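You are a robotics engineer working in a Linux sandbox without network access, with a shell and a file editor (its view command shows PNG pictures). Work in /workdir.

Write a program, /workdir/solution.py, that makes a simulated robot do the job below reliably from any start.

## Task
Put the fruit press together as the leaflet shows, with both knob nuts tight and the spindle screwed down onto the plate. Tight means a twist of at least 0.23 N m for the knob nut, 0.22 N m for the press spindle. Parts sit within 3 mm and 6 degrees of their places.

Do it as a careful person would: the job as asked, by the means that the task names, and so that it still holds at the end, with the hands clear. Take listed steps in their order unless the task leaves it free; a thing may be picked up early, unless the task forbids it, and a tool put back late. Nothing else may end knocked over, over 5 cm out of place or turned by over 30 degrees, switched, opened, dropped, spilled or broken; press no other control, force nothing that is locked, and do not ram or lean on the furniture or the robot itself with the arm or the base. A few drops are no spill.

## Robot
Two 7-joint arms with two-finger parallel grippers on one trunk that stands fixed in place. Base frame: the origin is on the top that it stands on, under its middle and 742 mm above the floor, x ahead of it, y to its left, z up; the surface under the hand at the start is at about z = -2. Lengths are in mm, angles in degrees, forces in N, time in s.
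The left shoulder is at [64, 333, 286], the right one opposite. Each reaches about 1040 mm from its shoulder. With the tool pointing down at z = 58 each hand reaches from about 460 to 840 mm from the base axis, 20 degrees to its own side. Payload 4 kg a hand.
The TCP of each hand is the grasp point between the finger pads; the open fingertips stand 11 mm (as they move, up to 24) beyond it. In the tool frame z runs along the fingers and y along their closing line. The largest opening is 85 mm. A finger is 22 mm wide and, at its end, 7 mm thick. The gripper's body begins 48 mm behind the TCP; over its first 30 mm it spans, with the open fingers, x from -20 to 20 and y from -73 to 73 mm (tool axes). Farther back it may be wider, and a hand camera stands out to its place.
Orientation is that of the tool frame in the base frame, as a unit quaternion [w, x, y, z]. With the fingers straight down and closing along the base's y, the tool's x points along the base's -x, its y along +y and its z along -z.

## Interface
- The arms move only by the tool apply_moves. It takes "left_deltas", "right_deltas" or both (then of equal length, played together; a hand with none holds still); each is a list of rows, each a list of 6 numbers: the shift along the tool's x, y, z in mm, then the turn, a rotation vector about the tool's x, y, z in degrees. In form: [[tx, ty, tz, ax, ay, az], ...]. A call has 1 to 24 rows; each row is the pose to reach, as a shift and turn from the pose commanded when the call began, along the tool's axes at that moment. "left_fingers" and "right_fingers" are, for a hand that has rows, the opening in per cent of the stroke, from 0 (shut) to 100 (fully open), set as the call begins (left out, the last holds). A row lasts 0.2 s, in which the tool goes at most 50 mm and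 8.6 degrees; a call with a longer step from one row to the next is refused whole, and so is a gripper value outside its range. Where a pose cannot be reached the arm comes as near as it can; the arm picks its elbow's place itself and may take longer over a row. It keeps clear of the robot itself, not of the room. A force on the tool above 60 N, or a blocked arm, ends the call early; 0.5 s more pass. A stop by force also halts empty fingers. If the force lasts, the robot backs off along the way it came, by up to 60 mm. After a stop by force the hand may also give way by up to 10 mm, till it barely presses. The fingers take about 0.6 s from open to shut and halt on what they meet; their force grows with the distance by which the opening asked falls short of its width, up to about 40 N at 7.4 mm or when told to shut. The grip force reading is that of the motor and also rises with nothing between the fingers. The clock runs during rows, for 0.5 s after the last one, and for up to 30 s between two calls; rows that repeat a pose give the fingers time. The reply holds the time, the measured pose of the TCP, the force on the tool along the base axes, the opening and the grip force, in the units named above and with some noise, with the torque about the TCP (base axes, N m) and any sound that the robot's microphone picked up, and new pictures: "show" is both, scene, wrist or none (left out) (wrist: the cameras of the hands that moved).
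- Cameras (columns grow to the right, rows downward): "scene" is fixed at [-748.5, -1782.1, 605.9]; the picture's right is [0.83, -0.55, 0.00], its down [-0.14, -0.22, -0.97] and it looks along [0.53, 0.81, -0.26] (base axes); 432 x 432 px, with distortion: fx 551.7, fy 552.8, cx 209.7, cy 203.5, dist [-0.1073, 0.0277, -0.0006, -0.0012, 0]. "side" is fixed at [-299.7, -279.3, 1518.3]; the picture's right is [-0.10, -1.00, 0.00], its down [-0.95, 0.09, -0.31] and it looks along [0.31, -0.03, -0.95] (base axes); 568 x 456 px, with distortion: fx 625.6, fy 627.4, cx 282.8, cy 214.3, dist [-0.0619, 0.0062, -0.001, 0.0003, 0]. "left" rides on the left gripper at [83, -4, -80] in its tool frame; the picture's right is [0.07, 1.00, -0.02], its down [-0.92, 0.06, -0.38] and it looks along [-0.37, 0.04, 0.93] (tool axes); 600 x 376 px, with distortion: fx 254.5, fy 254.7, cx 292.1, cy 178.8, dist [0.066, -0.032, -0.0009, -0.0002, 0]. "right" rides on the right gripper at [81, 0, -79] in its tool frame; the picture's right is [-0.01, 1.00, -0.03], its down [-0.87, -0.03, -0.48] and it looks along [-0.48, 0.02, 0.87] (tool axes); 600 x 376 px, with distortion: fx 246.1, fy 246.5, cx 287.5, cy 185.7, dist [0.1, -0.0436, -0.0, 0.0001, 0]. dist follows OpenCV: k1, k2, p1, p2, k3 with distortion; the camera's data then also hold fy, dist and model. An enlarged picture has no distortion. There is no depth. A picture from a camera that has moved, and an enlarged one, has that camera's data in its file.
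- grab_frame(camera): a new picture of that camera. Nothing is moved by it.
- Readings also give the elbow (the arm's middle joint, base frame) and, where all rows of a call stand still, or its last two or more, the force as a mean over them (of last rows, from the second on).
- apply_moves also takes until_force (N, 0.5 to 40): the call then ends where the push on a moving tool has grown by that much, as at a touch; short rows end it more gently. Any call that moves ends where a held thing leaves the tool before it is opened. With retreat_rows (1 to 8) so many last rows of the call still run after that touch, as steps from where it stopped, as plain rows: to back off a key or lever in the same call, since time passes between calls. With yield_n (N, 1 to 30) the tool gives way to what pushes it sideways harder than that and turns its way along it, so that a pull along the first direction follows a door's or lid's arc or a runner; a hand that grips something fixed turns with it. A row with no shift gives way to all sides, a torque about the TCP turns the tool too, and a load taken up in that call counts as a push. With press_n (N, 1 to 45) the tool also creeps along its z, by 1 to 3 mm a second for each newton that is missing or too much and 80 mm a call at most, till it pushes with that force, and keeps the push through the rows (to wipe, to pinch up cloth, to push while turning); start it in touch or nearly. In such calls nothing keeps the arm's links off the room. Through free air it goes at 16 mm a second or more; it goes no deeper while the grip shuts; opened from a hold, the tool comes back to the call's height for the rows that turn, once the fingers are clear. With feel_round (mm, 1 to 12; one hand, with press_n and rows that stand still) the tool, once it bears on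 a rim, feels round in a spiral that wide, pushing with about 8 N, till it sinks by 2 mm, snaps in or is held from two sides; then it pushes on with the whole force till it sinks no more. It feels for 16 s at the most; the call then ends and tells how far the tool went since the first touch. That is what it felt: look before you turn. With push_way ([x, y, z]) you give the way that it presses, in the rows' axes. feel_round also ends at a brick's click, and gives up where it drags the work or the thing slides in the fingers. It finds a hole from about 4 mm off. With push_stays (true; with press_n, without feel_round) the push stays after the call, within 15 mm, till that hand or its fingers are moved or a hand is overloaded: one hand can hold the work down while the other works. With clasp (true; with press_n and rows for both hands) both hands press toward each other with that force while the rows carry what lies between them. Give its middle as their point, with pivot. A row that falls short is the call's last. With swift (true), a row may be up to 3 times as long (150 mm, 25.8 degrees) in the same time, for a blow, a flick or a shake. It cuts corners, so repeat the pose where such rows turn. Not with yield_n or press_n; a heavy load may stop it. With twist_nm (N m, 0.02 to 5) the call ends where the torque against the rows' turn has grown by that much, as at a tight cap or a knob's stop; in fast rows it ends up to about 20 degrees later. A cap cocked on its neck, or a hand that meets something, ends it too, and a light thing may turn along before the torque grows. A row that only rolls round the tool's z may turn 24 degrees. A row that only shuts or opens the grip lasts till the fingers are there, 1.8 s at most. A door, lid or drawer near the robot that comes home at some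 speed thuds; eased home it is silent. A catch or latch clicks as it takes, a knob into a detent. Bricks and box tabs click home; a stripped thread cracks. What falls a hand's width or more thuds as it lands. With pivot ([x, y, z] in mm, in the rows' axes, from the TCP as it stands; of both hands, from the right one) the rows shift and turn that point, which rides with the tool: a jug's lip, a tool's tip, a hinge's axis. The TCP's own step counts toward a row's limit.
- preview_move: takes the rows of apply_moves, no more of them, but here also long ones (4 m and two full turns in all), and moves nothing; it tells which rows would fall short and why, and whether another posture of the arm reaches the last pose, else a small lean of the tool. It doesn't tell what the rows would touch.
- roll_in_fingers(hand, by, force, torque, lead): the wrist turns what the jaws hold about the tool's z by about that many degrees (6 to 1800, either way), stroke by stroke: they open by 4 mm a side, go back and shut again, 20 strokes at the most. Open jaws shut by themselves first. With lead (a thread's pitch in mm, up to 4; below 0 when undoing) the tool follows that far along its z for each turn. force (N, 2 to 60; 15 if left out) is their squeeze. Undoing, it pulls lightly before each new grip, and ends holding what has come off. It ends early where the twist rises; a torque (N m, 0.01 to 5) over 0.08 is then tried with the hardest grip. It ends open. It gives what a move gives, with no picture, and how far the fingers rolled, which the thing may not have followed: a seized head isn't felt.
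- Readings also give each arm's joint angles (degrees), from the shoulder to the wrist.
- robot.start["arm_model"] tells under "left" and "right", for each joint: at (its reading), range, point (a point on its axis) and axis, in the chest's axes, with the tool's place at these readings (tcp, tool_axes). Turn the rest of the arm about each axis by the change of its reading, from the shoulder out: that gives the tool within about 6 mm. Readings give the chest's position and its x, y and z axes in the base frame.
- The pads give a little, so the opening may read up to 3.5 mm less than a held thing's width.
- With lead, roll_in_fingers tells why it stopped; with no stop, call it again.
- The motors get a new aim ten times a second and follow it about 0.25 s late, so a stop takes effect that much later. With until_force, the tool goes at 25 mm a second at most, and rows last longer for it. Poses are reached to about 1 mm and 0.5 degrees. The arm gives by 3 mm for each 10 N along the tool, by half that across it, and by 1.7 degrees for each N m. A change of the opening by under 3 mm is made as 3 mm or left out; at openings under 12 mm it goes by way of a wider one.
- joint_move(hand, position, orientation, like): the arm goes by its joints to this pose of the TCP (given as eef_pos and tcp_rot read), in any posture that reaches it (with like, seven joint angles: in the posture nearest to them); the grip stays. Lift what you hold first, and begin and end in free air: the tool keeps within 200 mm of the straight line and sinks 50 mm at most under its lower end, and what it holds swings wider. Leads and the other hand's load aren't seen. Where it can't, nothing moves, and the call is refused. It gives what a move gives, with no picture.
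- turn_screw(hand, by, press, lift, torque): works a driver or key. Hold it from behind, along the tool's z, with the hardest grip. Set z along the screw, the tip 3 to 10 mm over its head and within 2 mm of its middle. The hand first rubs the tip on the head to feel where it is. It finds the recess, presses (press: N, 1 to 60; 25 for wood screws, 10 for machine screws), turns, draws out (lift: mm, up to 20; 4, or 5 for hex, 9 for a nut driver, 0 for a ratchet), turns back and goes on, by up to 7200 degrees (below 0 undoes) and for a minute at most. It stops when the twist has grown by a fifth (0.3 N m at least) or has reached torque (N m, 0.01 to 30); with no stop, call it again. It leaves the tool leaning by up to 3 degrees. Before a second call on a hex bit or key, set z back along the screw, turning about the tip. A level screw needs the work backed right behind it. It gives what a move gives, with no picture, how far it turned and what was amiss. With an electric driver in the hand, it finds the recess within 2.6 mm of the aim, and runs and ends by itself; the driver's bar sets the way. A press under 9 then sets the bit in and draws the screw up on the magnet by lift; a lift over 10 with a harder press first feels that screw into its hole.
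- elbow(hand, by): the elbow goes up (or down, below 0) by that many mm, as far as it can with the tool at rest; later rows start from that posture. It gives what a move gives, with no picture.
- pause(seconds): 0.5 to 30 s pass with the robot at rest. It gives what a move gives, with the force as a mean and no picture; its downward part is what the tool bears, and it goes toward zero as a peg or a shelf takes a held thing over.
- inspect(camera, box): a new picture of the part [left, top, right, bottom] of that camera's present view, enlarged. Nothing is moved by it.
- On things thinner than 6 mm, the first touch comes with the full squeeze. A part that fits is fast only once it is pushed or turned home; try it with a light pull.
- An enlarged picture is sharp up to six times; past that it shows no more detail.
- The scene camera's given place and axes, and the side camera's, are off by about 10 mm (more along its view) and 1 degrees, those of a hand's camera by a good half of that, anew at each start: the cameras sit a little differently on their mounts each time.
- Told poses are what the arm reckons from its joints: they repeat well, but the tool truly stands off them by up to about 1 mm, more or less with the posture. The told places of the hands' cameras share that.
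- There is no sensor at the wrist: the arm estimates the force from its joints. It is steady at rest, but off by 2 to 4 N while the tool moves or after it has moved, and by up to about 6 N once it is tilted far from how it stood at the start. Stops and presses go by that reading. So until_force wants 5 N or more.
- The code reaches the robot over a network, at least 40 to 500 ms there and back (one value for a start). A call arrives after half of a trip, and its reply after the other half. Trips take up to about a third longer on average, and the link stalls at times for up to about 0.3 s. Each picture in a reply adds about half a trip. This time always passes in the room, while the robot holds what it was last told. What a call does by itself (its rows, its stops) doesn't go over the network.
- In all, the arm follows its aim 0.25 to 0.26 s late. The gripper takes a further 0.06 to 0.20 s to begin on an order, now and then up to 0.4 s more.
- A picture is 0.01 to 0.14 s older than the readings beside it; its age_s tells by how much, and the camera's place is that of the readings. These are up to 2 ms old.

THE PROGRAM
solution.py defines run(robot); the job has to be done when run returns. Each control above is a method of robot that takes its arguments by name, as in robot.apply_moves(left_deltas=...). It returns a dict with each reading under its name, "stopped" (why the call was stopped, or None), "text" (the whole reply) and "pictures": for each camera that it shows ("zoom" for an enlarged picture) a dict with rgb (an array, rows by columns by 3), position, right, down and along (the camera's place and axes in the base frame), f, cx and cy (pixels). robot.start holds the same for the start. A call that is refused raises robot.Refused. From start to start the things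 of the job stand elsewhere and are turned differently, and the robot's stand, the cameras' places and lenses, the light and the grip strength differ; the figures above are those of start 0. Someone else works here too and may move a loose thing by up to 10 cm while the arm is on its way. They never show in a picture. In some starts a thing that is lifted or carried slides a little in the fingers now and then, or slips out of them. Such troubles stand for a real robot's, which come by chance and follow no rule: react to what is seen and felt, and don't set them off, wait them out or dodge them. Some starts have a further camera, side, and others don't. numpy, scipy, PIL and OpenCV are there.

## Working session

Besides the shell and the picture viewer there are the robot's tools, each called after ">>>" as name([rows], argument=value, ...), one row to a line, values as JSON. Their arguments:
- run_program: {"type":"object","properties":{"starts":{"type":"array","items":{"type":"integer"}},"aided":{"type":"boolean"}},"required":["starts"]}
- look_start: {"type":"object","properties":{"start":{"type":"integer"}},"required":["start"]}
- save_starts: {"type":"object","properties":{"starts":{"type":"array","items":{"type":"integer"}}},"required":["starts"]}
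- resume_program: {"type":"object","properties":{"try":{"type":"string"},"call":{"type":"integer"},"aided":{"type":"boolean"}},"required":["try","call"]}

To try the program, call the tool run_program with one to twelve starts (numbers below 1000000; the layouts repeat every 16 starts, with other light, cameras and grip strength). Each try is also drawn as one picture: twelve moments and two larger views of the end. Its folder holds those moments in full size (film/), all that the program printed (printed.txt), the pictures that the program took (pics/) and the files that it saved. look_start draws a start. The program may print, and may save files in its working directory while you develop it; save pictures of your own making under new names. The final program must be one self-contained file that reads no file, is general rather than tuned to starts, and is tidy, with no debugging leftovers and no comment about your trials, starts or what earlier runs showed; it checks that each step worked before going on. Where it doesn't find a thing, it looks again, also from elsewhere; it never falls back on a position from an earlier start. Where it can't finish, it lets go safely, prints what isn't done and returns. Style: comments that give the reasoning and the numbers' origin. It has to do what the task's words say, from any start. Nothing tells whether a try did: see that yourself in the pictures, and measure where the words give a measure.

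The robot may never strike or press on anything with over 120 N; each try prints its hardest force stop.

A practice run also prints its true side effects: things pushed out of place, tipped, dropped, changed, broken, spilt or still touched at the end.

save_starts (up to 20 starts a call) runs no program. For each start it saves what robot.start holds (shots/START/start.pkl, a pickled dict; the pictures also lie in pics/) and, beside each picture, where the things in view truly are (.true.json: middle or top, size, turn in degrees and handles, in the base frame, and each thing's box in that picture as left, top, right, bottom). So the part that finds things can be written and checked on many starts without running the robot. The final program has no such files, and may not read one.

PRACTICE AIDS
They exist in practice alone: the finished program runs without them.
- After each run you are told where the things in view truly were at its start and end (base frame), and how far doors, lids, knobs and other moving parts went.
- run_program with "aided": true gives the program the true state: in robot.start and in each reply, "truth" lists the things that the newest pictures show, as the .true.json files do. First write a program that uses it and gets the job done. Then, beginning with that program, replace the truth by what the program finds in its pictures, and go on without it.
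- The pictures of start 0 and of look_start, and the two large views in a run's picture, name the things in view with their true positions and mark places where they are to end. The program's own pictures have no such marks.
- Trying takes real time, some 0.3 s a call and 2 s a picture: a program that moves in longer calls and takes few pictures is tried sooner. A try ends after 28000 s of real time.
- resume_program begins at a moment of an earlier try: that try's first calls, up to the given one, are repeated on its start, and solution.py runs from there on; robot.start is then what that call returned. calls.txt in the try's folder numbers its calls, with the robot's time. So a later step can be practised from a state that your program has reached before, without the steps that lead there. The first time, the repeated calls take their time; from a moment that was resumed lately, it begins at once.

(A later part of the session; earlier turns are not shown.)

```bash
cd /workdir && cat src/80_bench.py
```

```text
# ------------------------------------------------------------------------------ the bench

class Bench:
    """What stands where, how to see it, and how to get a hand there."""

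    SEEN = 0.42  # chance edges support up to a third of an outline, its own ones over half
    CLUTTER = 135  # the height of the funnel, the tallest thing that isn't part of the job

    def __init__(self, robot):
        self.robot = robot
        self.arms = [Arm(robot, "left"), Arm(robot, "right")]
        self.things, self.clutter = [], KDTree(np.empty((0, 2)))  # what is known, and where else something stands
        self.table, self.scale = 0.0, 1.0

    # Finding things

    def sweep(self, azimuths, spins, nod=True):
        """Views all round from one lookout for each arm. Nodding gives them other slants."""
        turning = {arm: -arm.side if arm.angles[6] > 0 else arm.side for arm in azimuths}
        for arm, azimuth in azimuths.items():
            arm.swing(arm.station(azimuth, spins[0] * turning[arm]))
        shots = []
        for spin in spins:
            for shape in ((), (380, 400, -20), (240, 370, 25), ()) if nod and spin == 0 else ((),):
                shots.append(look_from({arm: arm.station(azimuth, spin * turning[arm], *shape)
                                        for arm, azimuth in azimuths.items()}))
        return shots

    def survey(self):
        """Looks over the table, calibrates both cameras and finds the scale and the press."""
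        self.things = [Pole(Pose())]
        left, right = sorted(self.arms, key=lambda arm: arm.name)
        for arm in self.arms:
            arm.unpark()
        look_from({arm: arm.aim.raised(max(0, 330 - arm.pose.p[2])) for arm in self.arms})
        spins = (140, 70, 0, -70, -140)
        shots = self.sweep({right: 0, left: -55}, spins) + self.sweep({left: 0, right: 55}, spins)
        for arm in self.arms:
            arm.calibrate([shot[arm] for shot in shots])
        views = [view for shot in shots for view in shot.values()]
        press = Press(Chart(views, (0, -650), (750, 650)).seek(Press.pattern, -4, 0.96, range(0, 360, 3))[0][1], 0.96)
        # The arm next to the press does most of the work, and the kit lies all round it.
        self.arms.sort(key=lambda arm: np.linalg.norm(press.pose.p - arm.foot))
        main, helper = self.arms
        helper.swing(helper.station(0, -helper.side * helper.angles[6]))
        helper.park()
        views += [shot[main] for shot in self.sweep({main: 55 * main.side}, (100, 0, -100), nod=False)]
        self.chart = Chart(views, (-160, -950), (900, 950))
        self.gauge(views)
        self.press = self.find(Press)

    def gauge(self, views):
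        """The table's height and the kit's scale, from the white ring, which shows best."""
        disc = np.vstack([arc(0 * UP, 74, BRIGHT, count=80), arc(0 * UP, 41, DARK, count=50)])
        _, top, scale = max(((*self.chart.seek(disc, z, scale, [0])[0], scale) for z in np.arange(9.0, 36, 4)
                             for scale in np.arange(0.88, 1.09, 0.025)), key=lambda found: found[0])
        _, pose = self.chart.seek(Ring.pattern, top.p[2] - Ring.TOP * scale, scale, range(0, 360, 6))[0]
        near = sorted((view for view in views if view.contains(view.project(pose.p), 20)),
                      key=lambda view: np.linalg.norm(view.eye.p - pose.p))[:14]
        x, _ = settle(lambda x, view: moved(Ring.face, pose @ upright(x[:3], x[3]), scale + x[4]),
                      near, (3, 3, 3, 3, 0.02), 8, 0.6)
        self.table, self.scale = pose.p[2] + x[2], scale + x[4]

    def vacant(self, points, *without):
        """Whether points are away from the middles of all things known so far."""
        return np.all([apart(points, thing.pose.p) > 28 for thing in self.things if thing not in without], axis=0)

    def find(self, kind, where=None, lift=0.0):
        """Adds the best match of a kind in the survey."""
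        yaws = np.arange(0, 360 / kind.symmetry, 3) if kind.symmetry else [0]
        _, pose = self.chart.seek(kind.pattern, self.table + lift * self.scale, self.scale, yaws, 1, where or self.vacant)[0]
        self.things.append(kind(pose, self.scale))
        return self.things[-1]

    def find_leaflet(self):
        """It stands behind the press and faces it, and it has a size of its own."""
        def behind(points):
            p = self.press.pose.inverse()(points)
            return (np.abs(p[..., 0] - 300) < 110) & (np.abs(p[..., 1]) < 250)
        yaws = self.press.pose.yaw + np.arange(-24, 25, 2)
        _, pose, size = max(((*self.chart.seek(Leaflet.pattern, self.table, size, yaws, 1, behind)[0], size)
                             for size in (0.94, 0.98, 1.02)), key=lambda found: found[0])
        self.things.append(Leaflet(pose, size))

    def map_table(self):
        """Notes the table's part between the things of the kit, its inner part, and the clutter:
        all that is neither known nor seen to be bare, such as the crate and the funnel."""
        cells, cell = self.chart.points(self.table)[::4, ::4], 4 * Chart.CELL

        def shrunk(area, by):
            return cell * distance_transform_edt(area) > by

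        def beside(things):
            return np.any([Thing.distance(thing, cells) < 30 for thing in things], axis=0)
        kit = [thing for thing in self.things if not isinstance(thing, (Pole, Leaflet))]
        between = Delaunay([thing.pose.p[:2] for thing in kit]).find_simplex(cells[..., :2]) >= 0
        # Floor and lawn may look bare too, but at most thin bridges join them to the table.
        patches = label(shrunk(self.chart.bare(self.table)[::4, ::4] | between | beside(kit), 24))[0]
        table = patches == np.bincount(patches[between]).argmax()
        table = shrunk(~shrunk(~table, 24 + 30) | ~shrunk(~beside(self.obstacles(self.arms[0])), 30), 30)  # shadows close up
        self.between, self.inner, self.clutter = cells[between], cells[shrunk(table, 145)], KDTree(cells[~table, :2])

    def visible(self, arm, view, thing):
        """The samples of a thing's outline that neither the fingers nor other things hide."""
        eye = view.eye.p
        outline = moved(thing.outline(thing.pose.inverse()(eye) / thing.scale), thing.pose, thing.scale)
        sight, spheres = outline[:, :3] - eye, finger_spheres(round(arm.opening))
        centres = view.tool(spheres[:, :3]) - eye
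        share = np.clip(sight @ centres.T / (sight ** 2).sum(1, keepdims=True), 0, 1)
        shown = (np.linalg.norm(share[..., None] * sight[:, None] - centres, axis=-1) > spheres[:, 3]).all(1)
        along = outline[:, None, :3] - unit(sight)[:, None] * np.arange(4, 170, 4)[:, None]
        for other in self.things:
            if other is not thing and other.distance(thing.pose.p) < 200:
                hit = (other.distance(along, solid_below=False) < -0.5) & (along[..., 2] < eye[2])
                shown &= ~hit.any(1)
        return outline[shown & view.contains(view.project(outline[:, :3]), 4)]

    def measure(self, arm, thing, spread, reach, frame=None, guesses=np.zeros((1, 6)), stances=(None,), fine=0.3):
        """Fits a thing's outline to a close picture, or to one from each of the hand's `stances`.
        Returns its pose and the share that is seen.

        The fit starts from each of the `guesses` and has the leeway `spread`, both in mm and
        degrees along and about the axes of `frame`."""
        frame, sights, fits = frame or thing.pose, {}, [(thing.pose, 0.0)]

        def change(x):
            return frame @ Pose(x[:3], turn(*x[3:])) @ frame.inverse()
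        for stance in stances:
            if stance:
                arm.go(stance, 25)
            view = arm.zoom(np.vstack([(change(guess) @ thing.pose)(thing.rims()) for guess in guesses]), reach + 3)
            sights[view] = self.visible(arm, view, thing)
        for guess in guesses if min(map(len, sights.values())) >= 15 else ():
            x, supports = settle(lambda x, view: moved(sights[view], change(guess + x)), list(sights), spread, reach, fine)
            shares = [weakest(view, moved(sights[view], change(guess + x)), support) for view, support in zip(sights, supports)]
            fits.append((change(guess + x) @ thing.pose, np.mean(shares)))
        return max(fits, key=lambda fit: fit[1])

    def confirm(self, arm, thing, reach=3.0):
        """Updates a standing thing's pose from a close picture; False if it isn't there."""
        spread = (reach / 2, reach / 2, 0.5, 0, 0, reach / 2 if thing.symmetry else 0)
        pose, seen = self.measure(arm, thing, spread, reach)
        if seen > self.SEEN:
            thing.pose = pose
        return seen > self.SEEN

    @staticmethod
    def recognise(nut, views):
        """Updates where and how a nut lies; False if no view shows it well. Its lobes call for
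        twice the usual tolerance, under which chance edges support up to half of the outline."""
        start, fits = nut.pose, [([0], None, nut.pose)]
        for roll, yaw in [(0, 0), (180, 0), *product([90], range(0, 360, 20))]:
            nut.lay(roll)
            pose = upright(start.p, yaw)
            for reach in (18, 8, 3):  # its outline changes as it turns
                sights = {view: nut.outline(pose.inverse()(view.eye.p) / nut.scale) for view in views}
                x, supports = settle(lambda x, view: moved(sights[view], pose @ upright(x[:3], x[3]), nut.scale),
                                     views, (reach, reach, 0.5, 6), reach, 0.6)
                pose = pose @ upright(x[:3], x[3])
            fits.append(([weakest(view, moved(sights[view], pose), support) for view, support in zip(views, supports)], roll, pose))
        _, roll, nut.pose = max(fits, key=lambda fit: sum(fit[0]) * (max(fit[0]) > 0.65))
        print('nut', [np.round(s, 2).tolist() for s, r, _ in fits[1:3] + [max(fits[3:], key=lambda fit: sum(fit[0]))]], nut.pose.p, round(nut.pose.yaw), roll)
        nut.lay(roll)
        return roll is not None

    def confirm_hold(self, arm):
        """Updates where the load sits in the fingers.

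        One picture tells little about distance, so a small shift is put down to sliding
        downward and swinging. A larger one is believed only if it fits clearly better, and
        then the distance has to be taken from the load's size in the picture after all."""
        thing, pads = arm.load, upright(arm.pose((0, 0, fingertip(arm.opening) - 10)), arm.pose.yaw)
        pose, seen = self.measure(arm, thing, (0.25, 1, 2, thing.sag, thing.swivel, 0.5), 4, pads)
        if seen < 0.8:
            slides = np.array([(x, 0, z, 0, swing, 0) for x in (0, -4, 4) for z in (0, -5, -10) for swing in (0, -3, 3)])
            slid, better = self.measure(arm, thing, (1, 1, 2, thing.sag, Thing.swivel, 0.5), 4, pads, slides)
            if better > seen + 0.1 + 0.01 * np.linalg.norm(slid.p - pose.p):
                pose, seen = slid, better
        if seen > self.SEEN:
            shift, thing.pose = (pose @ thing.pose.inverse())(pads.p) - pads.p, pose
            if np.linalg.norm(shift) > 1:
                thing.pose, _ = self.measure(arm, thing, (4, 1, 4, thing.sag, thing.swivel, 0.5), 2, pads, fine=0.08)
            arm.hold = arm.pose.inverse() @ thing.pose

    def pinpoint(self, thing, stance):
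        """Updates a round thing's place from two opposite sides, so that what is left of the
        camera's error cancels; False if it isn't seen. stance(yaw) gives the hand's pose."""
        arm = self.arms[0]
        costs = np.array([self.effort(arm, stance(yaw), STROKE, 0, self.obstacles(arm)) for yaw in range(0, 360, 15)])
        costs = costs[:12] + costs[12:]
        if costs.min() == np.inf:
            raise Trouble(f"the hand can't look at the {thing.name} from two sides")
        sights = {}
        for pose, sign in sorted(((stance(15 * costs.argmin() + 90 + 90 * sign), sign) for sign in (-1, 1)),
                                 key=lambda side: abs(arm.joints(side[0])[6] - arm.angles[6])):
            self.travel(arm, pose, STROKE)
            view = arm.zoom(thing.pose(thing.rims()), 10)
            sights[view] = self.visible(arm, view, thing), sign
        if min(len(outline) for outline, _ in sights.values()) < 15:
            return False

        def fit(guess):
            def trace(x, view):
                outline, sign = sights[view]
                return moved(outline, Pose(guess + x[:3] + sign * np.r_[x[3:], 0]))
            x, supports = settle(trace, list(sights), (2, 2, 4, 0.4, 0.4), 5)
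            return guess + x[:3], np.mean([weakest(view, trace(x, view), support) for view, support in zip(sights, supports)])
        shift, seen = max((fit(z * UP) for z in (0, -5, 5)), key=lambda found: found[1])
        if seen > self.SEEN:
            thing.pose = thing.pose.shifted(shift)
        return seen > self.SEEN

    def lookouts(self, point, distance=360, slant=0, arms=None):
        """The first of the arms that can look down on a point, with the easiest pose for that near
        a slant, and the easiest on another side."""
        def cost(pose, angle):
            sight = np.linspace(pose(arm.eye), point, 12)[:-3]
            hidden = any(other.distance(sight, solid_below=False).min() < 12 for other in obstacles)
            return self.effort(arm, pose, STROKE, 0, obstacles) + abs(abs(angle) - slant) / 5 + 6 * hidden
        for arm in arms or self.arms:
            obstacles = self.obstacles(arm)
            poses = [(cost(pose, angle), pose) for yaw, angle in product(range(0, 360, 20), range(-45, 31, 15))
                     for pose in [arm.facing(point, distance, yaw, angle)]]
            poses = [pose for cost, pose in sorted(poses, key=lambda option: option[0]) if cost < np.inf]
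            if poses:
                break
        return arm, poses[:1] + [pose for pose in poses if abs(wrap(pose.yaw - poses[0].yaw)) > 75][:1]

    def spot(self, arm, thing, chart):
        """Searches a chart for a thing, and checks the best matches in close pictures.
        A holder and all that stands in it may have moved as one."""
        groups = [([other for other in self.things if holder.distance(other.pose.p) < 0], range(-48, 49, 4))
                  for holder in self.things if isinstance(holder, (Rack, Block)) and holder.distance(thing.pose.p) < 0]
        groups.append(([thing], np.arange(0, 360 / thing.symmetry, 4) if thing.symmetry else [0]))
        for group, yaws in groups:
            was, origin = [member.pose for member in group], Pose(group[0].pose.p).inverse()
            pattern = np.vstack([moved(member.pattern, origin @ member.pose, member.scale) for member in group])
            for score, pose in chart.seek(pattern, self.table, 1.0, yaws, 2, lambda points: self.vacant(points, *group)):
                for member, old in zip(group, was):
                    member.pose = pose @ origin @ old
                if score > 0.1 and self.confirm(arm, thing, 8):
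                    return True
            for member, old in zip(group, was):
                member.pose = old
        return False

    def spot_nut(self, arm, nut, chart):
        """The same for a nut, which may lie any way up, and on the board or the beam as well."""
        def resting(points):
            gaps = [other.distance(points + 5 * UP, solid_below=False) for other in self.obstacles(arm, nut)]
            return np.abs(np.min([points[..., 2] + 5 - self.table, *gaps], axis=0) - 5) < 2
        last = nut.pose
        for floor in (0, Press.BOARD, Press.SHOULDER + Beam.TOP):
            for score, nut.pose in chart.seek(Nut.pattern, self.table + floor * self.scale, self.scale, [0], 3, resting):
                if score > 0.15 and self.recognise(nut, [arm.zoom(nut.pose.p + Nut.MIDDLE * UP, 35)]):
                    return True
        nut.pose = last
        return False

    def refind(self, thing):
        """Looks for a thing from above its last place, then from above the rest of the table."""
        point, left = thing.pose.p, self.inner
        while len(left):
            arm, poses = self.lookouts(point, arms=sorted(self.arms, key=lambda arm: arm.parked))
            for pose in poses:
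                self.travel(arm, pose, STROKE)
                chart = Chart([arm.look()], point - 330, point + 330)
                if (self.spot_nut if isinstance(thing, Nut) else self.spot)(arm, thing, chart):
                    return
            left = left[apart(left, point) > 190]  # what the two pictures show between them, past the fingers
            point = min(left, key=lambda cell: apart(cell, thing.pose.p), default=None)
        raise Trouble(f"the {thing.name} is nowhere to be seen")

    # Keeping clear

    def obstacles(self, arm, *without):
        robot = [(Column if other.name == arm.name else ParkedArm)(Pose(other.foot)) for other in self.arms]
        return [thing for thing in self.things if thing is not arm.load and thing not in without] + robot

    def gaps(self, arm, pose, opening, obstacles):
        """How far hand, forearm and load would be from each obstacle, and last from the table."""
        centres, radii = arm.spheres(pose, opening)
        low = centres[:, 2] - radii
        gaps = []
        for thing in obstacles:
            near = (low < thing.pose.p[2] + thing.height + 40) & (apart(centres, thing.pose.p) < radii + thing.radius + 40)
            gaps.append((thing.distance(centres[near]) - radii[near]).min() if near.any() else 40)
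        return np.minimum(gaps + [low.min() - self.table], 40)

    def intrusion(self, arm, pose, opening):
        """How deep the arm or its load would dip into the space where clutter may stand."""
        centres, radii = arm.spheres(pose, opening)
        depths = self.table + self.CLUTTER - (centres[:, 2] - radii)
        return depths[self.clutter.query(centres[:, :2], distance_upper_bound=60)[0] < radii + 8].max(initial=0)

    def effort(self, arm, pose, opening, rise, obstacles):
        """How awkward it is to come down on a pose from `rise` above; infinite if impossible."""
        strain = max(arm.strain(pose), arm.strain(pose.raised(rise)))
        if strain == np.inf:
            return strain
        gaps = self.gaps(arm, pose, opening, obstacles)
        if gaps.min() < 1:
            return np.inf
        return strain + (20 / gaps[:-1] - 0.5).sum() + self.intrusion(arm, pose, opening) / 15

    def route(self, arm, goal, opening, low=False):
        """The two corners of the lowest clear way up, across and down to a goal, or None."""
        obstacles = self.obstacles(arm)

        def lifted(pose, height, pull, veer):
            """The pose at that height, drawn toward the lookout circle till the arm can hold it.
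            Veering toward the circle's front takes it past the other arm."""
            home = arm.station((1 - veer) * bearing(pose.p - arm.foot), z=pose.p[2]).p - pose.p
            for share in np.linspace(pull, 1, 20):
                higher = pose.shifted(share * home).raised(max(0, height - pose.p[2]))
                if arm.strain(higher) < max(2.5, arm.strain(pose) + 0.1):
                    break
            return higher

        def room(poses, opening):
            if not all(map(arm.reaches, poses)):
                return -np.inf
            return min(self.gaps(arm, pose, opening, obstacles).min() for pose in poses)

        # The swing across is less exact than the straight legs, so it keeps 25 mm off if it can.
        hang = -(arm.aim.R @ arm.hold.p)[2] if arm.load else 24
        ends = np.minimum([room([arm.aim], arm.opening), room([goal], opening)], 20) - 1
        best, least = None, np.inf
        for veer, pull, height in product((0, 1), (0, 0.5, 1, 0.2), (40, 70) if low else range(self.CLUTTER + 35, 351, 30)):
            first, last = (lifted(pose, self.table + height + hang, pull, veer) for pose in (arm.aim, goal))
            if not (arm.reaches(first) and arm.reaches(last)):
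                continue
            a, b = arm.joints(first) + arm.angles - arm.joints(arm.aim), arm.joints(last)
            across = [arm.links(q)[2] for q in np.linspace(a, b, 2 + int(np.abs((b - a) * (3, 3, 3, 3, 1, 1, 1)).max() / 6))]
            if low and any(self.intrusion(arm, pose, opening) for pose in across):
                continue
            gaps = np.array([room(arm.way(first, 20), arm.opening), room(arm.way(goal, 20, last), opening),
                             room(across, min(arm.opening, opening))])
            if (gaps > np.minimum([*ends, max(ends.min(), 2)], (0, 0, 8))).all():
                lack = np.maximum(np.r_[ends, 25] - gaps, 0).sum()
                if lack < least - 2:
                    best, least = (first, last), lack
            if least < 2:
                break
        return best

    def travel(self, arm, goal, opening=None, low=False):
        """Parks the other arm and takes a hand to a goal in free air."""
        for other in self.arms:
            if other is not arm and not other.parked:
                self.travel(other, other.station(0))
                other.park()
        arm.unpark()
        corners = self.route(arm, goal, arm.opening if opening is None else opening, low)
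        if not corners:
            raise Trouble(f"the {arm.name} hand has no clear way")
        if np.linalg.norm(corners[0].p - arm.aim.p) > 1:
            arm.go(corners[0], 30)
        if opening is not None and opening < arm.opening - 5:
            arm.set_fingers(opening)
        arm.swing(corners[1])
        arm.go(goal, 14, opening=opening)  # slow enough for a force stop to end under 120 N
```

```bash
cd /workdir && cat dev/tail.py
```

```text
# ---- dev harness
import pickle,time,os,traceback
np.set_printoptions(suppress=True,precision=2,linewidth=200)
_LOG=open('log.txt','w');_N=[0];_CL=[0,0]
def log(*a):print(f'[{_CL[1]} {_CL[0]:.0f}s]',*a,file=_LOG,flush=True)
_print=print
def print(*a,**k):
    if 'file' in k:return _print(*a,**k)
    log('P',*a)
    if VERBOSE or str(a[0]).startswith(('Trouble','Not done','The press','END','left')):_print(*a,**k)
VERBOSE=False
class _Robot:
    def __init__(s,r):s.r=r;s.start=r.start;s.Refused=r.Refused
    def __getstate__(s):return {}
    def __setstate__(s,d):pass
    def __getattr__(s,n):
        if n.startswith('__'):raise AttributeError(n)
        def f(**k):
            try:r=getattr(s.r,n)(**k)
            except s.Refused as e:log('  REFUSED',n,e);raise
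            _CL[0]=r.get('clock',_CL[0]);_CL[1]+=1
            if r.get('truth'):_TR[:]=r['truth']
            h=k.get('hand') or ('left' if 'left_deltas' in k else 'right')
            if n not in('inspect','grab_frame','preview_move'):
                rows=k.get(h+'_deltas');o={a:(round(b,1) if isinstance(b,float) else b) for a,b in k.items() if a not in('left_deltas','right_deltas','hand','position','orientation','like')}
                t=[l for l in r['text'].split('\n') if l and not l.startswith(('left_','right_','chest','clock','left joints','right joints'))]
                log('   ',n[:5],h[0],(len(rows),np.round(rows[-1],1).tolist()) if rows else '',o or '','->',r[h+'_eef_pos'],'F',r[h+'_ft_force'],'Tz',r[h+'_torque'][2],'op',r[h+'_opening'],r[h+'_grip_force'],'q3',r[h+'_joint angles'][2],'q7',r[h+'_joint angles'][6],r['stopped'] or '',t or '')
            return r
        return f
_TR=[];_LAST={}
_settle=settle
def settle(trace,views,*a,**k):
    x,sup=_settle(trace,views,*a,**k);w=weakest(views[0],trace(x,views[0]),sup[0])
    if w<_LAST.get('w',0):return x,sup
    _LAST.update(w=w,x=x,sup=sup[0],o=trace(x,views[0]),v=views[0],all=[(v,trace(x,v),u) for v,u in zip(views,sup)]);return x,sup
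_MID={'stave':(3.2,0,59),'stave ring':(11,0,11.5),'iron hoop':(0,0,11.1),'pressing plate':(0,0,51.5),'cross beam':(0,0,16),'knob nut':(0,0,9),'press spindle':(0,0,48)}
def _err(thing,pose):
    T=[t for t in _TR if t['name']==thing.name]
    if not T or thing.name not in _MID:return ''
    m=pose(thing.scale*np.array(_MID[thing.name]));t=min(T,key=lambda t:np.linalg.norm(t['centre']-m));return f"TRUE-fit {(t['centre']-m).round(1).tolist()} tilt {t['tilt']}"
_measure=Bench.measure
def _m(self,arm,thing,spread,reach,frame=None,*a,**k):
    if k.get("views"):return _measure(self,arm,thing,spread,reach,frame,*a,**k)
    _LAST.clear();p0=thing.pose;pose,seen=_measure(self,arm,thing,spread,reach,frame,*a,**k);_N[0]+=1
    for i,(v,o,su) in enumerate(_LAST.get('all',[])):
        _N[0]+=i>0;im=v.rgb[:,:,::-1].copy()
        for p,u in zip(v.project(o[:,:3]),su):
            if abs(p).max()<5000:cv2.circle(im,tuple(np.round(p*16).astype(int).tolist()),16,(0,255,0) if u>0 else (0,0,255),-1,cv2.LINE_AA,4)
        cv2.putText(im,f'{_N[0]} {seen:.2f}',(5,22),0,0.7,(0,255,255),2);cv2.imwrite(f'f{_N[0]:03d}.jpg',im)
        rgb=v.rgb;v.rgb=cv2.imencode('.jpg',rgb[:,:,::-1],[1,97,cv2.IMWRITE_JPEG_SAMPLING_FACTOR,cv2.IMWRITE_JPEG_SAMPLING_FACTOR_444])[1]
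        with open('fits.pkl','ab') as f:_dump(dict(n=_N[0],view=v,things=self.things,thing=thing,opening=arm.opening,spread=spread,reach=reach,frame=frame,held=arm.load is thing,pose=pose,seen=seen,truth=list(_TR)),f)
        v.rgb=rgb
    log('  fit',_N[0],thing.name,'HELD' if arm.load is thing else '',f'{seen:.2f}',len(_LAST.get('o',[])),'x',_LAST.get('x'),'at',pose.p,f'yaw {pose.yaw:.1f} lean {pose.lean:.1f}',f'({len(a[0])} guesses)' if a and len(a[0])>1 else '',_err(thing,pose))
    return pose,seen
Bench.measure=_m
class _P(pickle.Pickler):
    def persistent_id(s,o):
        if isinstance(o,type) and globals().get(o.__name__) is o and o.__module__==Pose.__module__:return o.__name__
        if isinstance(o,_Robot):return '_R'
        if isinstance(o,Chart):return '_NONE'
class _U(pickle.Unpickler):
    def persistent_load(s,n):return globals()[n]
_NONE=None
def _dump(o,f):_P(f).dump(o)
def checkpoint(job,name):
    log('CHECKPOINT',name,_CL[1])
    with open(f'ck_{name}.pkl','wb') as f:_dump(job,f)
def restore(path):
    job=_U(open(path,'rb')).load()
    for a in job.arms:a.read(_R.start)
    return job
_take=Job.take
def _t(self,thing,plan,*a,**k):
    g=plan.grip.pose;log('TAKE',thing.name,thing.pose.p,plan.arm.name,f'cost {plan.cost:.1f} grip',g.p,f'yaw {g.yaw:.0f} tilt {np.degrees(np.arcsin(g.R[2,0])):.0f}');return _take(self,thing,plan,*a,**k)
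Job.take=_t
_pin=Bench.pinpoint
def _p(self,thing,stance):
    _LAST.clear();r=_pin(self,thing,stance);S=[]
    for v,o,u in _LAST.get('all',[]):
        _N[0]+=1;im=v.rgb[:,:,::-1].copy();S.append(weakest(v,o,u))
        for p,w in zip(v.project(o[:,:3]),u):
            if abs(p).max()<5000:cv2.circle(im,tuple(np.round(p*16).astype(int).tolist()),16,(0,255,0) if w>0 else (0,0,255),-1,cv2.LINE_AA,4)
        cv2.putText(im,f'{_N[0]} {S[-1]:.2f}',(5,22),0,0.7,(0,255,255),2);cv2.imwrite(f'f{_N[0]:03d}.jpg',im)
        rgb=v.rgb;v.rgb=cv2.imencode('.jpg',rgb[:,:,::-1],[1,97,cv2.IMWRITE_JPEG_SAMPLING_FACTOR,cv2.IMWRITE_JPEG_SAMPLING_FACTOR_444])[1]
        with open('fits.pkl','ab') as f:_dump(dict(n=_N[0],view=v,things=self.things,thing=thing,opening=85,pin=True,held=False,pose=thing.pose,seen=S[-1],truth=list(_TR)),f)
        v.rgb=rgb
    log('  pin',_N[0],thing.name,np.array(S),'x',_LAST.get('x'),'at',thing.pose.p);return r
Bench.pinpoint=_p
_work=Job.work
def _w(self,name,step,tries=3):
    _JOB[:]=[self]
    checkpoint(self,name.split(' ',1)[1].replace(' ','') if name.startswith('the') else name.replace(' ',''));log('STEP',name);return _work(self,name,step,tries)
Job.work=_w
def finish(job,first,last=99,tries=2):
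    steps=job.steps()[first:last]
    while steps and job.work(*steps[0],tries):del steps[0]
    print('left',[n for n,_ in steps])
_JOB=[]
def verdict(job):
    T={}
    for cam in ('scene',job.arms[0].name):
        for t in _R.grab_frame(camera=cam)['truth']:T[t['name'],tuple(t['centre'])]=t
    if not hasattr(job,'studs'):return
    s=job.scale;P=job.press.pose;o=[];W={}
    N={'stave ring':[(11,0,37.5)],'iron hoop':[(0,0,127.1)],'pressing plate':[(0,0,100.5)],'cross beam':[(0,0,184)],'knob nut':[(0,y,201) for y in(-103,103)],'press spindle':[(0,0,200)],'stave':[55.25*heading(a)+90*UP for a in range(0,360,45)]}
    for t in T.values():
        if t['name'] in N:
            d=min((P.inverse()(t['centre'])-s*np.array(n) for n in N[t['name']]),key=np.linalg.norm);W.setdefault(t['name'],[]).append((np.linalg.norm(d),t['tilt']));log('end',t['name'],d,t['tilt'])
    print('END',' '.join(f"{k.split()[-1]}{len(v) if len(N[k])>1 else ''}:{max(a for a,_ in v):.1f}/{max(b for _,b in v)}" for k,v in W.items()))
_run=run
def run(robot):
    global _R
    _R=_Robot(robot);t=time.time()
    try:(globals().get('main') or _run)(_R)
    except Exception:log(traceback.format_exc());_print(traceback.format_exc()[-600:])
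    if _TR and _JOB:verdict(_JOB[0])
    log('real',round(time.time()-t),'cpu',round(time.process_time()),'MB',__import__('resource').getrusage(0).ru_maxrss//1024)
```

```bash
cd /workdir && cat dev/f.py dev/st.py; cat src/30_edges.py; grep -n "class Stave" -A48 src/60_things.py
```

```text
from data import *
import data
_R=_NONE=None
class _U(pickle.Unpickler):
    def persistent_load(s,n):return globals()[n]
def fits(run):
    F={}
    with open(f'/workdir/runs/{run}/fits.pkl','rb') as f:
        while True:
            try:d=_U(f).load()
            except EOFError:return F
            d['view'].rgb=cv2.imdecode(d['view'].rgb,1)[:,:,::-1].copy();F[d['n']]=d
def ck(run,name):return _U(open(f'/workdir/runs/{run}/ck_{name}.pkl','rb')).load()
from f import *
def hist(runs,angle):
    j=ck(runs[0],'stavering');P=j.press.pose;last=None
    for run in runs:
        for n,d in fits(run).items():
            for t in d['truth']:
                if t['name']=='stave':
                    e=P.inverse()(t['centre'])-j.scale*(55.25*heading(angle)+90*UP)
                    if np.linalg.norm(e)<9:
                        k=(e.round(1).tolist(),t['tilt'])
                        if k!=last:print(run[:3],n,d['thing'].name[-6:],*k,end=' | ')
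                        last=k
    print()
if __name__=='__main__':hist(sys.argv[2:],int(sys.argv[1]))
# ------------------------------------------------------------------------------ outlines
# An outline is an array with one row for each sample: its point, its direction and a cue.
# The inside lies to the left of the direction, and the cue holds the weights of red, green
# and blue by which the inside exceeds the outside. Differences survive any colour cast.

BRIGHT = np.array([0.4, 0.4, 0.4])
DARK = -BRIGHT
WARM = np.array([1.0, 0.0, -1.0])
RED = np.array([1.0, -1.0, 0.0])
YELLOW = np.array([0.0, 1.0, -1.0])
ANY = np.zeros(3)


def edge(points, directions, cue):
    return np.c_[points, unit(directions), np.tile(cue, (len(points), 1))]


def line(a, b, cue, step=3.0):
    a, b = np.array(a, float), np.array(b, float)
    count = max(2, int(round(np.linalg.norm(b - a) / step)))
    share = (np.arange(count)[:, None] + 0.75) / (count + 0.5)
    return edge(a + share * (b - a), np.tile(b - a, (count, 1)), cue)


def polygon(corners, cue, step=3.0):
    corners = np.array(corners, float)
    return np.vstack([line(a, b, cue, step) for a, b in zip(corners, np.roll(corners, -1, 0))])


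def rectangle(centre, length, width, cue, yaw=0.0, step=3.0):
    corners = np.array([(1, 1, 0), (-1, 1, 0), (-1, -1, 0), (1, -1, 0)]) * (length / 2, width / 2, 0)
    return polygon(upright(centre, yaw)(corners), cue, step)


def arc(centre, radius, cue, middle=0.0, span=360.0, count=36):
    a = np.radians(middle + span * ((np.arange(count) + 0.5) / count - 0.5))
    return edge(centre + radius * np.c_[np.cos(a), np.sin(a), 0 * a], np.c_[-np.sin(a), np.cos(a), 0 * a], cue)


def rod(a, b, radius, eye, cue, step=3.0):
    """The two flanks that a cylinder from a to b shows to the eye."""
    a, b = np.array(a, float), np.array(b, float)
    side = np.cross(unit(b - a), eye - a)
    if side @ side < 2 * radius ** 2:  # seen end on
        return np.empty((0, 9))
    side *= radius / np.sqrt(side @ side - radius ** 2)
    return np.vstack([line(a + side, b + side, cue, step), line(b - side, a - side, cue, step)])


def solid(sections, eye, step):
    """The silhouette and the sharp creases of a body lofted through level polygons."""
    faces = [sections[0][::-1], sections[-1]] + [
        np.array([lower[i - 1], lower[i], upper[i], upper[i - 1]])
        for lower, upper in zip(sections, sections[1:]) for i in range(len(lower))]
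    normals = {}
    for face in faces:
        area = np.cross(face, np.roll(face, -1, 0)).sum(0)
        if np.linalg.norm(area) > 1:
            normals.update({(tuple(a), tuple(b)): unit(area) for a, b in zip(face, np.roll(face, -1, 0))})
    lines = []
    for (a, b), normal in normals.items():
        beyond = normals.get((b, a), normal)
        if normal @ (eye - a) > 0 and (beyond @ (eye - a) <= 0 or normal @ beyond < 0.7 and a < b):
            lines.append(line(a, b, ANY, step if a[2] == b[2] else 2 * step))
    return np.vstack(lines)


def moved(outline, pose, scale=1.0):
    return np.c_[pose(scale * outline[:, :3]), outline[:, 3:6] @ pose.R.T, outline[:, 6:]]


def edges_near(view, outline, reach):
    """Searches `reach` mm to both sides of each sample for colour steps that suit its cue.

    Gives the samples' pixels, their outward normals in mm per pixel, and the offsets (mm)
    and strengths (0 to 1) of the best steps."""
    pixels = view.project(outline[:, :3])
    along = unit(view.project(outline[:, :3] + 0.1 * outline[:, 3:6]) - pixels)
    out = np.c_[-along[:, 1], along[:, 0]]
    per_mm = view.f[0] / np.maximum((outline[:, :3] - view.eye.p) @ view.eye.R[:, 2], 30)
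    spacing = np.maximum(0.5, reach * per_mm / 24)
    across = spacing[:, None, None] * np.arange(-28, 29)[:, None] * out[:, None]
    strip = pixels[:, None, None] + np.array([-2.4, -1.2, 0, 1.2, 2.4])[:, None, None] * along[:, None, None]
    profile = view.colours((strip + across[:, None]).reshape(len(pixels), -1, 2))
    profile = cv2.GaussianBlur(profile.reshape(len(pixels), 5, -1, 3).mean(1), (7, 1), 1.3)
    drop = profile[:, :-4] - profile[:, 4:]
    cue = outline[:, None, 6:]
    step = np.where(cue.any(-1), (drop * cue).sum(-1), 0.7 * np.linalg.norm(drop, axis=-1))
    before, here, after = step[:, :-2], step[:, 1:-1], step[:, 2:]
    place = np.arange(-25, 26) + 0.5 * (before - after) / np.minimum(before - 2 * here + after, -1e-6)
    # Steps under 3 grey levels are grain; from about 20 on, one is as good as another.
    height = np.where((here > before) & (here >= after), np.maximum(here - 3, 0), 0)
    height *= view.contains(pixels, 4)[:, None]
    best = np.argsort(-height, axis=1)[:, :4]
    height, place = np.take_along_axis(height, best, 1), np.take_along_axis(place, best, 1)
    strength = height / (0.5 * height + 0.5 * height[:, :1] + 6)
    return pixels, out / per_mm[:, None], np.clip(place, -26, 26) * (spacing / per_mm)[:, None], strength


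def settle(trace, views, spread, reach, fine=0.3):
    """Finds the x for which the outlines trace(x, view) lie on the edges of all views.

    `spread` is how far each entry of x may be from zero. The tolerance shrinks from `reach`
    to `fine` mm, so that the outline as a whole decides which edges are its own. Returns x
    and, for each view, the support (0 to 1) of each sample, NaN where it is out of sight."""
    spread = np.array(spread, float)
    x = np.zeros(len(spread))
    for width in (reach, max(reach / 3, 4 * fine)):
        slopes, offsets, strengths, seen = [], [], [], []
        for view in views:
            pixels, out, offset, strength = edges_near(view, trace(x, view), width)
            slopes.append(np.stack([100 * ((view.project(trace(x + nudge, view)[:, :3]) - pixels) * out).sum(1)
                                    for nudge in np.diag(spread / 100)], 1))
            offsets.append(offset)
            strengths.append(strength)
            seen.append(view.contains(pixels, 4))
        slope, offset, strength = np.vstack(slopes), np.vstack(offsets), np.vstack(strengths)
        so_far, change = x / np.maximum(spread, 1e-9), np.zeros(len(x))
        for tolerance in np.r_[np.geomspace(width / 2, fine, 16), [fine] * 4]:
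            miss = offset - (slope @ change)[:, None]
            pull = strength * np.exp(-0.5 * (miss / tolerance) ** 2)
            share = pull / (pull.sum(1, keepdims=True) + 0.3)
            # Neighbouring samples err alike, so five of them count as one against the spread.
            weighted = slope.T / (5 * tolerance ** 2)
            change += np.linalg.solve((weighted * share.sum(1)) @ slope + np.eye(len(x)),
                                      weighted @ (share * miss).sum(1) - so_far - change)
        x = x + change * spread
    support = np.where(np.concatenate(seen), (strength * (np.abs(miss) < 2 * fine)).max(1) > 0.3, np.nan)
    return x, np.split(support, np.cumsum([len(s) for s in seen])[:-1])


def weakest(view, outline, support):
    """The share of an outline that is supported, in the direction where it is least.

    A plain mean would be content with a long part that has slid along its length."""
    along = unit(view.project(outline[:, :3] + 0.1 * outline[:, 3:6]) - view.project(outline[:, :3]))
    weights = (along @ np.array([heading(a)[:2] for a in range(0, 180, 15)]).T) ** 2
    return float((np.nan_to_num(support) @ weights / (weights.sum(0) + 1)).min())


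146:class Stave(Thing):
147-    """A stave; x points to its curved outer side, and its frame lies under the tenon."""
148-
149-    name, rise, play, slack = "stave", 30, 0.7, 8
150-    TENON, SHOULDER, TOP = 18, 85, 118
151-    blocks = [box(0, 0, 9, 24, 0, TENON), box(3.3, 0, 15.6, 34, TENON, SHOULDER), box(1, 0, 11, 34, SHOULDER, TOP)]
152-    PROFILE = np.array([(15.6, TENON), (15.6, SHOULDER), (11, SHOULDER), (11, 108), (6.5, TOP)])  # thickness, height
153-    pattern = polygon(stave_section(6.5, TOP), WARM)
154-
155-    def encloses(self, points):
156-        """Whether points of its own frame lie a quarter of a millimetre or more within its body."""
157-        x, y, z = np.moveaxis(points, -1, 0)
158-        outside = np.interp(z, self.PROFILE[:, 1], self.PROFILE[:, 0]) - 4.5 - 2.5 * (y / 17) ** 2
159-        return np.min([x + 4.5, outside - x, 17 - np.abs(y), z - self.TENON, self.TOP - z], axis=0) > 0.25
160-
161-    def outline(self, eye):
162-        """Its silhouette, its top face and the seam at the shoulder; the other creases hardly show."""
163-        tenon = np.array([(-4.5, -12, 0), (4.5, -12, 0), (4.5, 12, 0), (-4.5, 12, 0)])
164-        tenon = solid([tenon, tenon + self.TENON * UP], eye, 1.2)
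165-        seam = stave_section(11, self.SHOULDER)[[5, 6, 0, 1]]
166-        edges = np.vstack([solid([stave_section(*level) for level in self.PROFILE], eye, 1.5), tenon[tenon[:, 2] < 16],
167-                           *[line(a, b, ANY, 1.5) for a, b in zip(seam, seam[1:])]])
168-        hidden, backed = self.screened(edges, eye)
169-        level = (edges[:, 2] == self.TOP) | (edges[:, 2] == self.SHOULDER) & (edges[:, 0] < 4)
170-        return edges[~hidden & (level | ~backed)]
171-
172-    def grips(self):
173-        """By the faces of its upper end, or, where no neighbour is in the way, by its edges."""
174-        return [self.pinch(slanted(12, yaw, tilt) + (1, 0, 103), yaw, tilt, width, 10, cost)
175-                for yaw, width, cost in ((90, 11, 0), (-90, 11, 0), (0, 34, 0.5), (180, 34, 0.5))
176-                for tilt in range(-48, 49, 8)]
177-
178-
179-class Rack(Thing):
180-    name, symmetry = "stave rack", 2
181-    SEATS = [(27.7 * side, y, 4, 90 - 90 * side) for side in (-1, 1) for y in (-75, -25, 25, 75)]
182-    blocks = [box(0, 0, 100, 210, 0, 22)]
183-    pattern = np.vstack([rectangle(22 * UP, 100, 210, DARK, step=5),
184-                         *[moved(Stave.pattern, upright(seat[:3], seat[3])) for seat in SEATS]])
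185-
186-
187-class Hoop(Thing):
188-    name, symmetry, sag = "iron hoop", 0, 3.0
189-    INNER, OUTER, TOP, BEVEL = 59.0, 62.15, 22.2, 1.5
190-    blocks = [drum(0, 0, OUTER, 0, TOP)]
191-    # From afar and aslant, the thin wall looks like a band some 10 mm wide.
192-    pattern = np.vstack([arc(11 * UP, 66, DARK, count=60), arc(11 * UP, 55.5, BRIGHT, count=60)])
193-
194-    def distance(self, points, solid_below=True):
```

```bash
cd /workdir && grep -n "P lean\|P hoop\|P pressed\|P pinched\|STEP\|P plate\|end stave " runs/060_start27/log.txt | cut -c1-170 | tail -50; for r in runs/060_*; do echo $r; grep "P lean" $r/log.txt | cut -c1-100; done
```

```text
2:[0 0s] STEP finding the parts
45:[42 130s] STEP the stave ring
111:[103 248s] STEP stave 1
149:[138 295s] STEP stave 2
180:[166 344s] STEP stave 3
211:[194 387s] STEP stave 4
238:[218 427s] STEP stave 5
266:[243 462s] STEP stave 6
293:[267 503s] STEP stave 7
323:[294 549s] STEP stave 8
357:[325 602s] STEP the hoop
389:[359 647s] P hoop [-4.11 -4.95 17.78] [1.62 3.56] [-0.56  0.75] -0.3
395:[364 659s] P pressed 44 [  5.09   6.93 -21.54] [ 0.7 -0.8 12.4]
408:[380 675s] P hoop [-2.12 -0.2  -0.56] [0.06 0.31] [-0.6   0.65] -0.5
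415:[386 688s] P pressed -179 [ 3.32  2.63 -0.39] [-4.7 -2.9 19.4]
428:[402 703s] P hoop [ 0.89  1.36 -0.54] [ 0.51 -0.17] [1.08 1.53] -1.3
434:[407 722s] P pinched tab [-0.13  0.05  0.25] 22.4 [1.1 1.1 1.5]
454:[430 746s] P hoop [-0.64 -0.72 -0.32] [-0.34  0.3 ] [-0.44 -0.4 ] 0.6
463:[438 746s] P lean [ 1.34 -0.69 -0.04] -1
465:[438 746s] STEP the plate
505:[480 807s] P hoop [-0.7   0.04 -0.76] [0.27 0.3 ] [-0.69 -0.44] -0.3
514:[488 807s] P lean [-2.9  -0.71 -0.1 ] 0
521:[494 819s] P pressed 0 [3.62 1.35 1.01] [-1.9 -1.1 14.4]
534:[510 834s] P hoop [-1.22  0.14 -0.38] [0.43 0.08] [-0.85 -0.49] 0.7
543:[518 834s] P lean [ 0.91 -0.67 -0.02] -1
549:[524 856s] P plate True [0.27 0.6  1.5 ]
551:[524 856s] STEP the beam
575:[545 892s] STEP knob nut 1
666:[648 1054s] STEP clearing the hands
670:[652 1058s] end stave ring [ 0.13 -0.45 -0.13] 0
671:[652 1058s] end stave [-0.34 -0.86  0.23] 0
672:[652 1058s] end stave [-0.3   0.01  0.23] 0
673:[652 1058s] end stave [ 0.   -0.26  0.23] 0
674:[652 1058s] end stave [-1.27 -0.94  0.23] 0
675:[652 1058s] end stave [ 0.55 -0.34  0.23] 0
676:[652 1058s] end stave [-2.39 -0.96  0.23] 2
677:[652 1058s] end stave [-0.55 -0.05  0.23] 0
678:[652 1058s] end stave [-0.38 -0.43  0.23] 0
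runs/060_start18
[415 688s] P lean [-0.89  0.62 -0.02] 46
[466 747s] P lean [-2.35  1.24 -0.03] 1
[520 818s] P lean [-1.84  1.08 -0.01] 1
[599 933s] P lean [-1.31  0.94 -0.02] -137
[660 1021s] P lean [-1.88  1.05 -0.01] 1
[719 1105s] P lean [ 0.37 -1.37  0.09] -178
runs/060_start19
[472 824s] P lean [-0.4   1.4  -0.05] 2
[521 886s] P lean [ 1.83 -0.04 -0.22] 88
[575 968s] P lean [ 1.5   0.05 -0.21] 88
runs/060_start21
[425 801s] P lean [ 0.57  0.38 -0.14] 180
[472 867s] P lean [ 0.3   0.7  -0.06] 134
runs/060_start23
[506 828s] P lean [-1.54 -0.55  0.32] -180
[559 898s] P lean [-1.55 -0.39  0.45] -180
runs/060_start25
[422 731s] P lean [-1.9   4.2  -0.05] 5
runs/060_start27
[438 746s] P lean [ 1.34 -0.69 -0.04] -1
[488 807s] P lean [-2.9  -0.71 -0.1 ] 0
[518 834s] P lean [ 0.91 -0.67 -0.02] -1
runs/060_start28
[439 720s] P lean [0.83 1.29 0.02] 88
[487 774s] P lean [ 1.65  1.05 -0.15] -88
[542 853s] P lean [ 1.44  1.2  -0.13] -88
[596 936s] P lean [ 1.24  1.18 -0.17] -88
```

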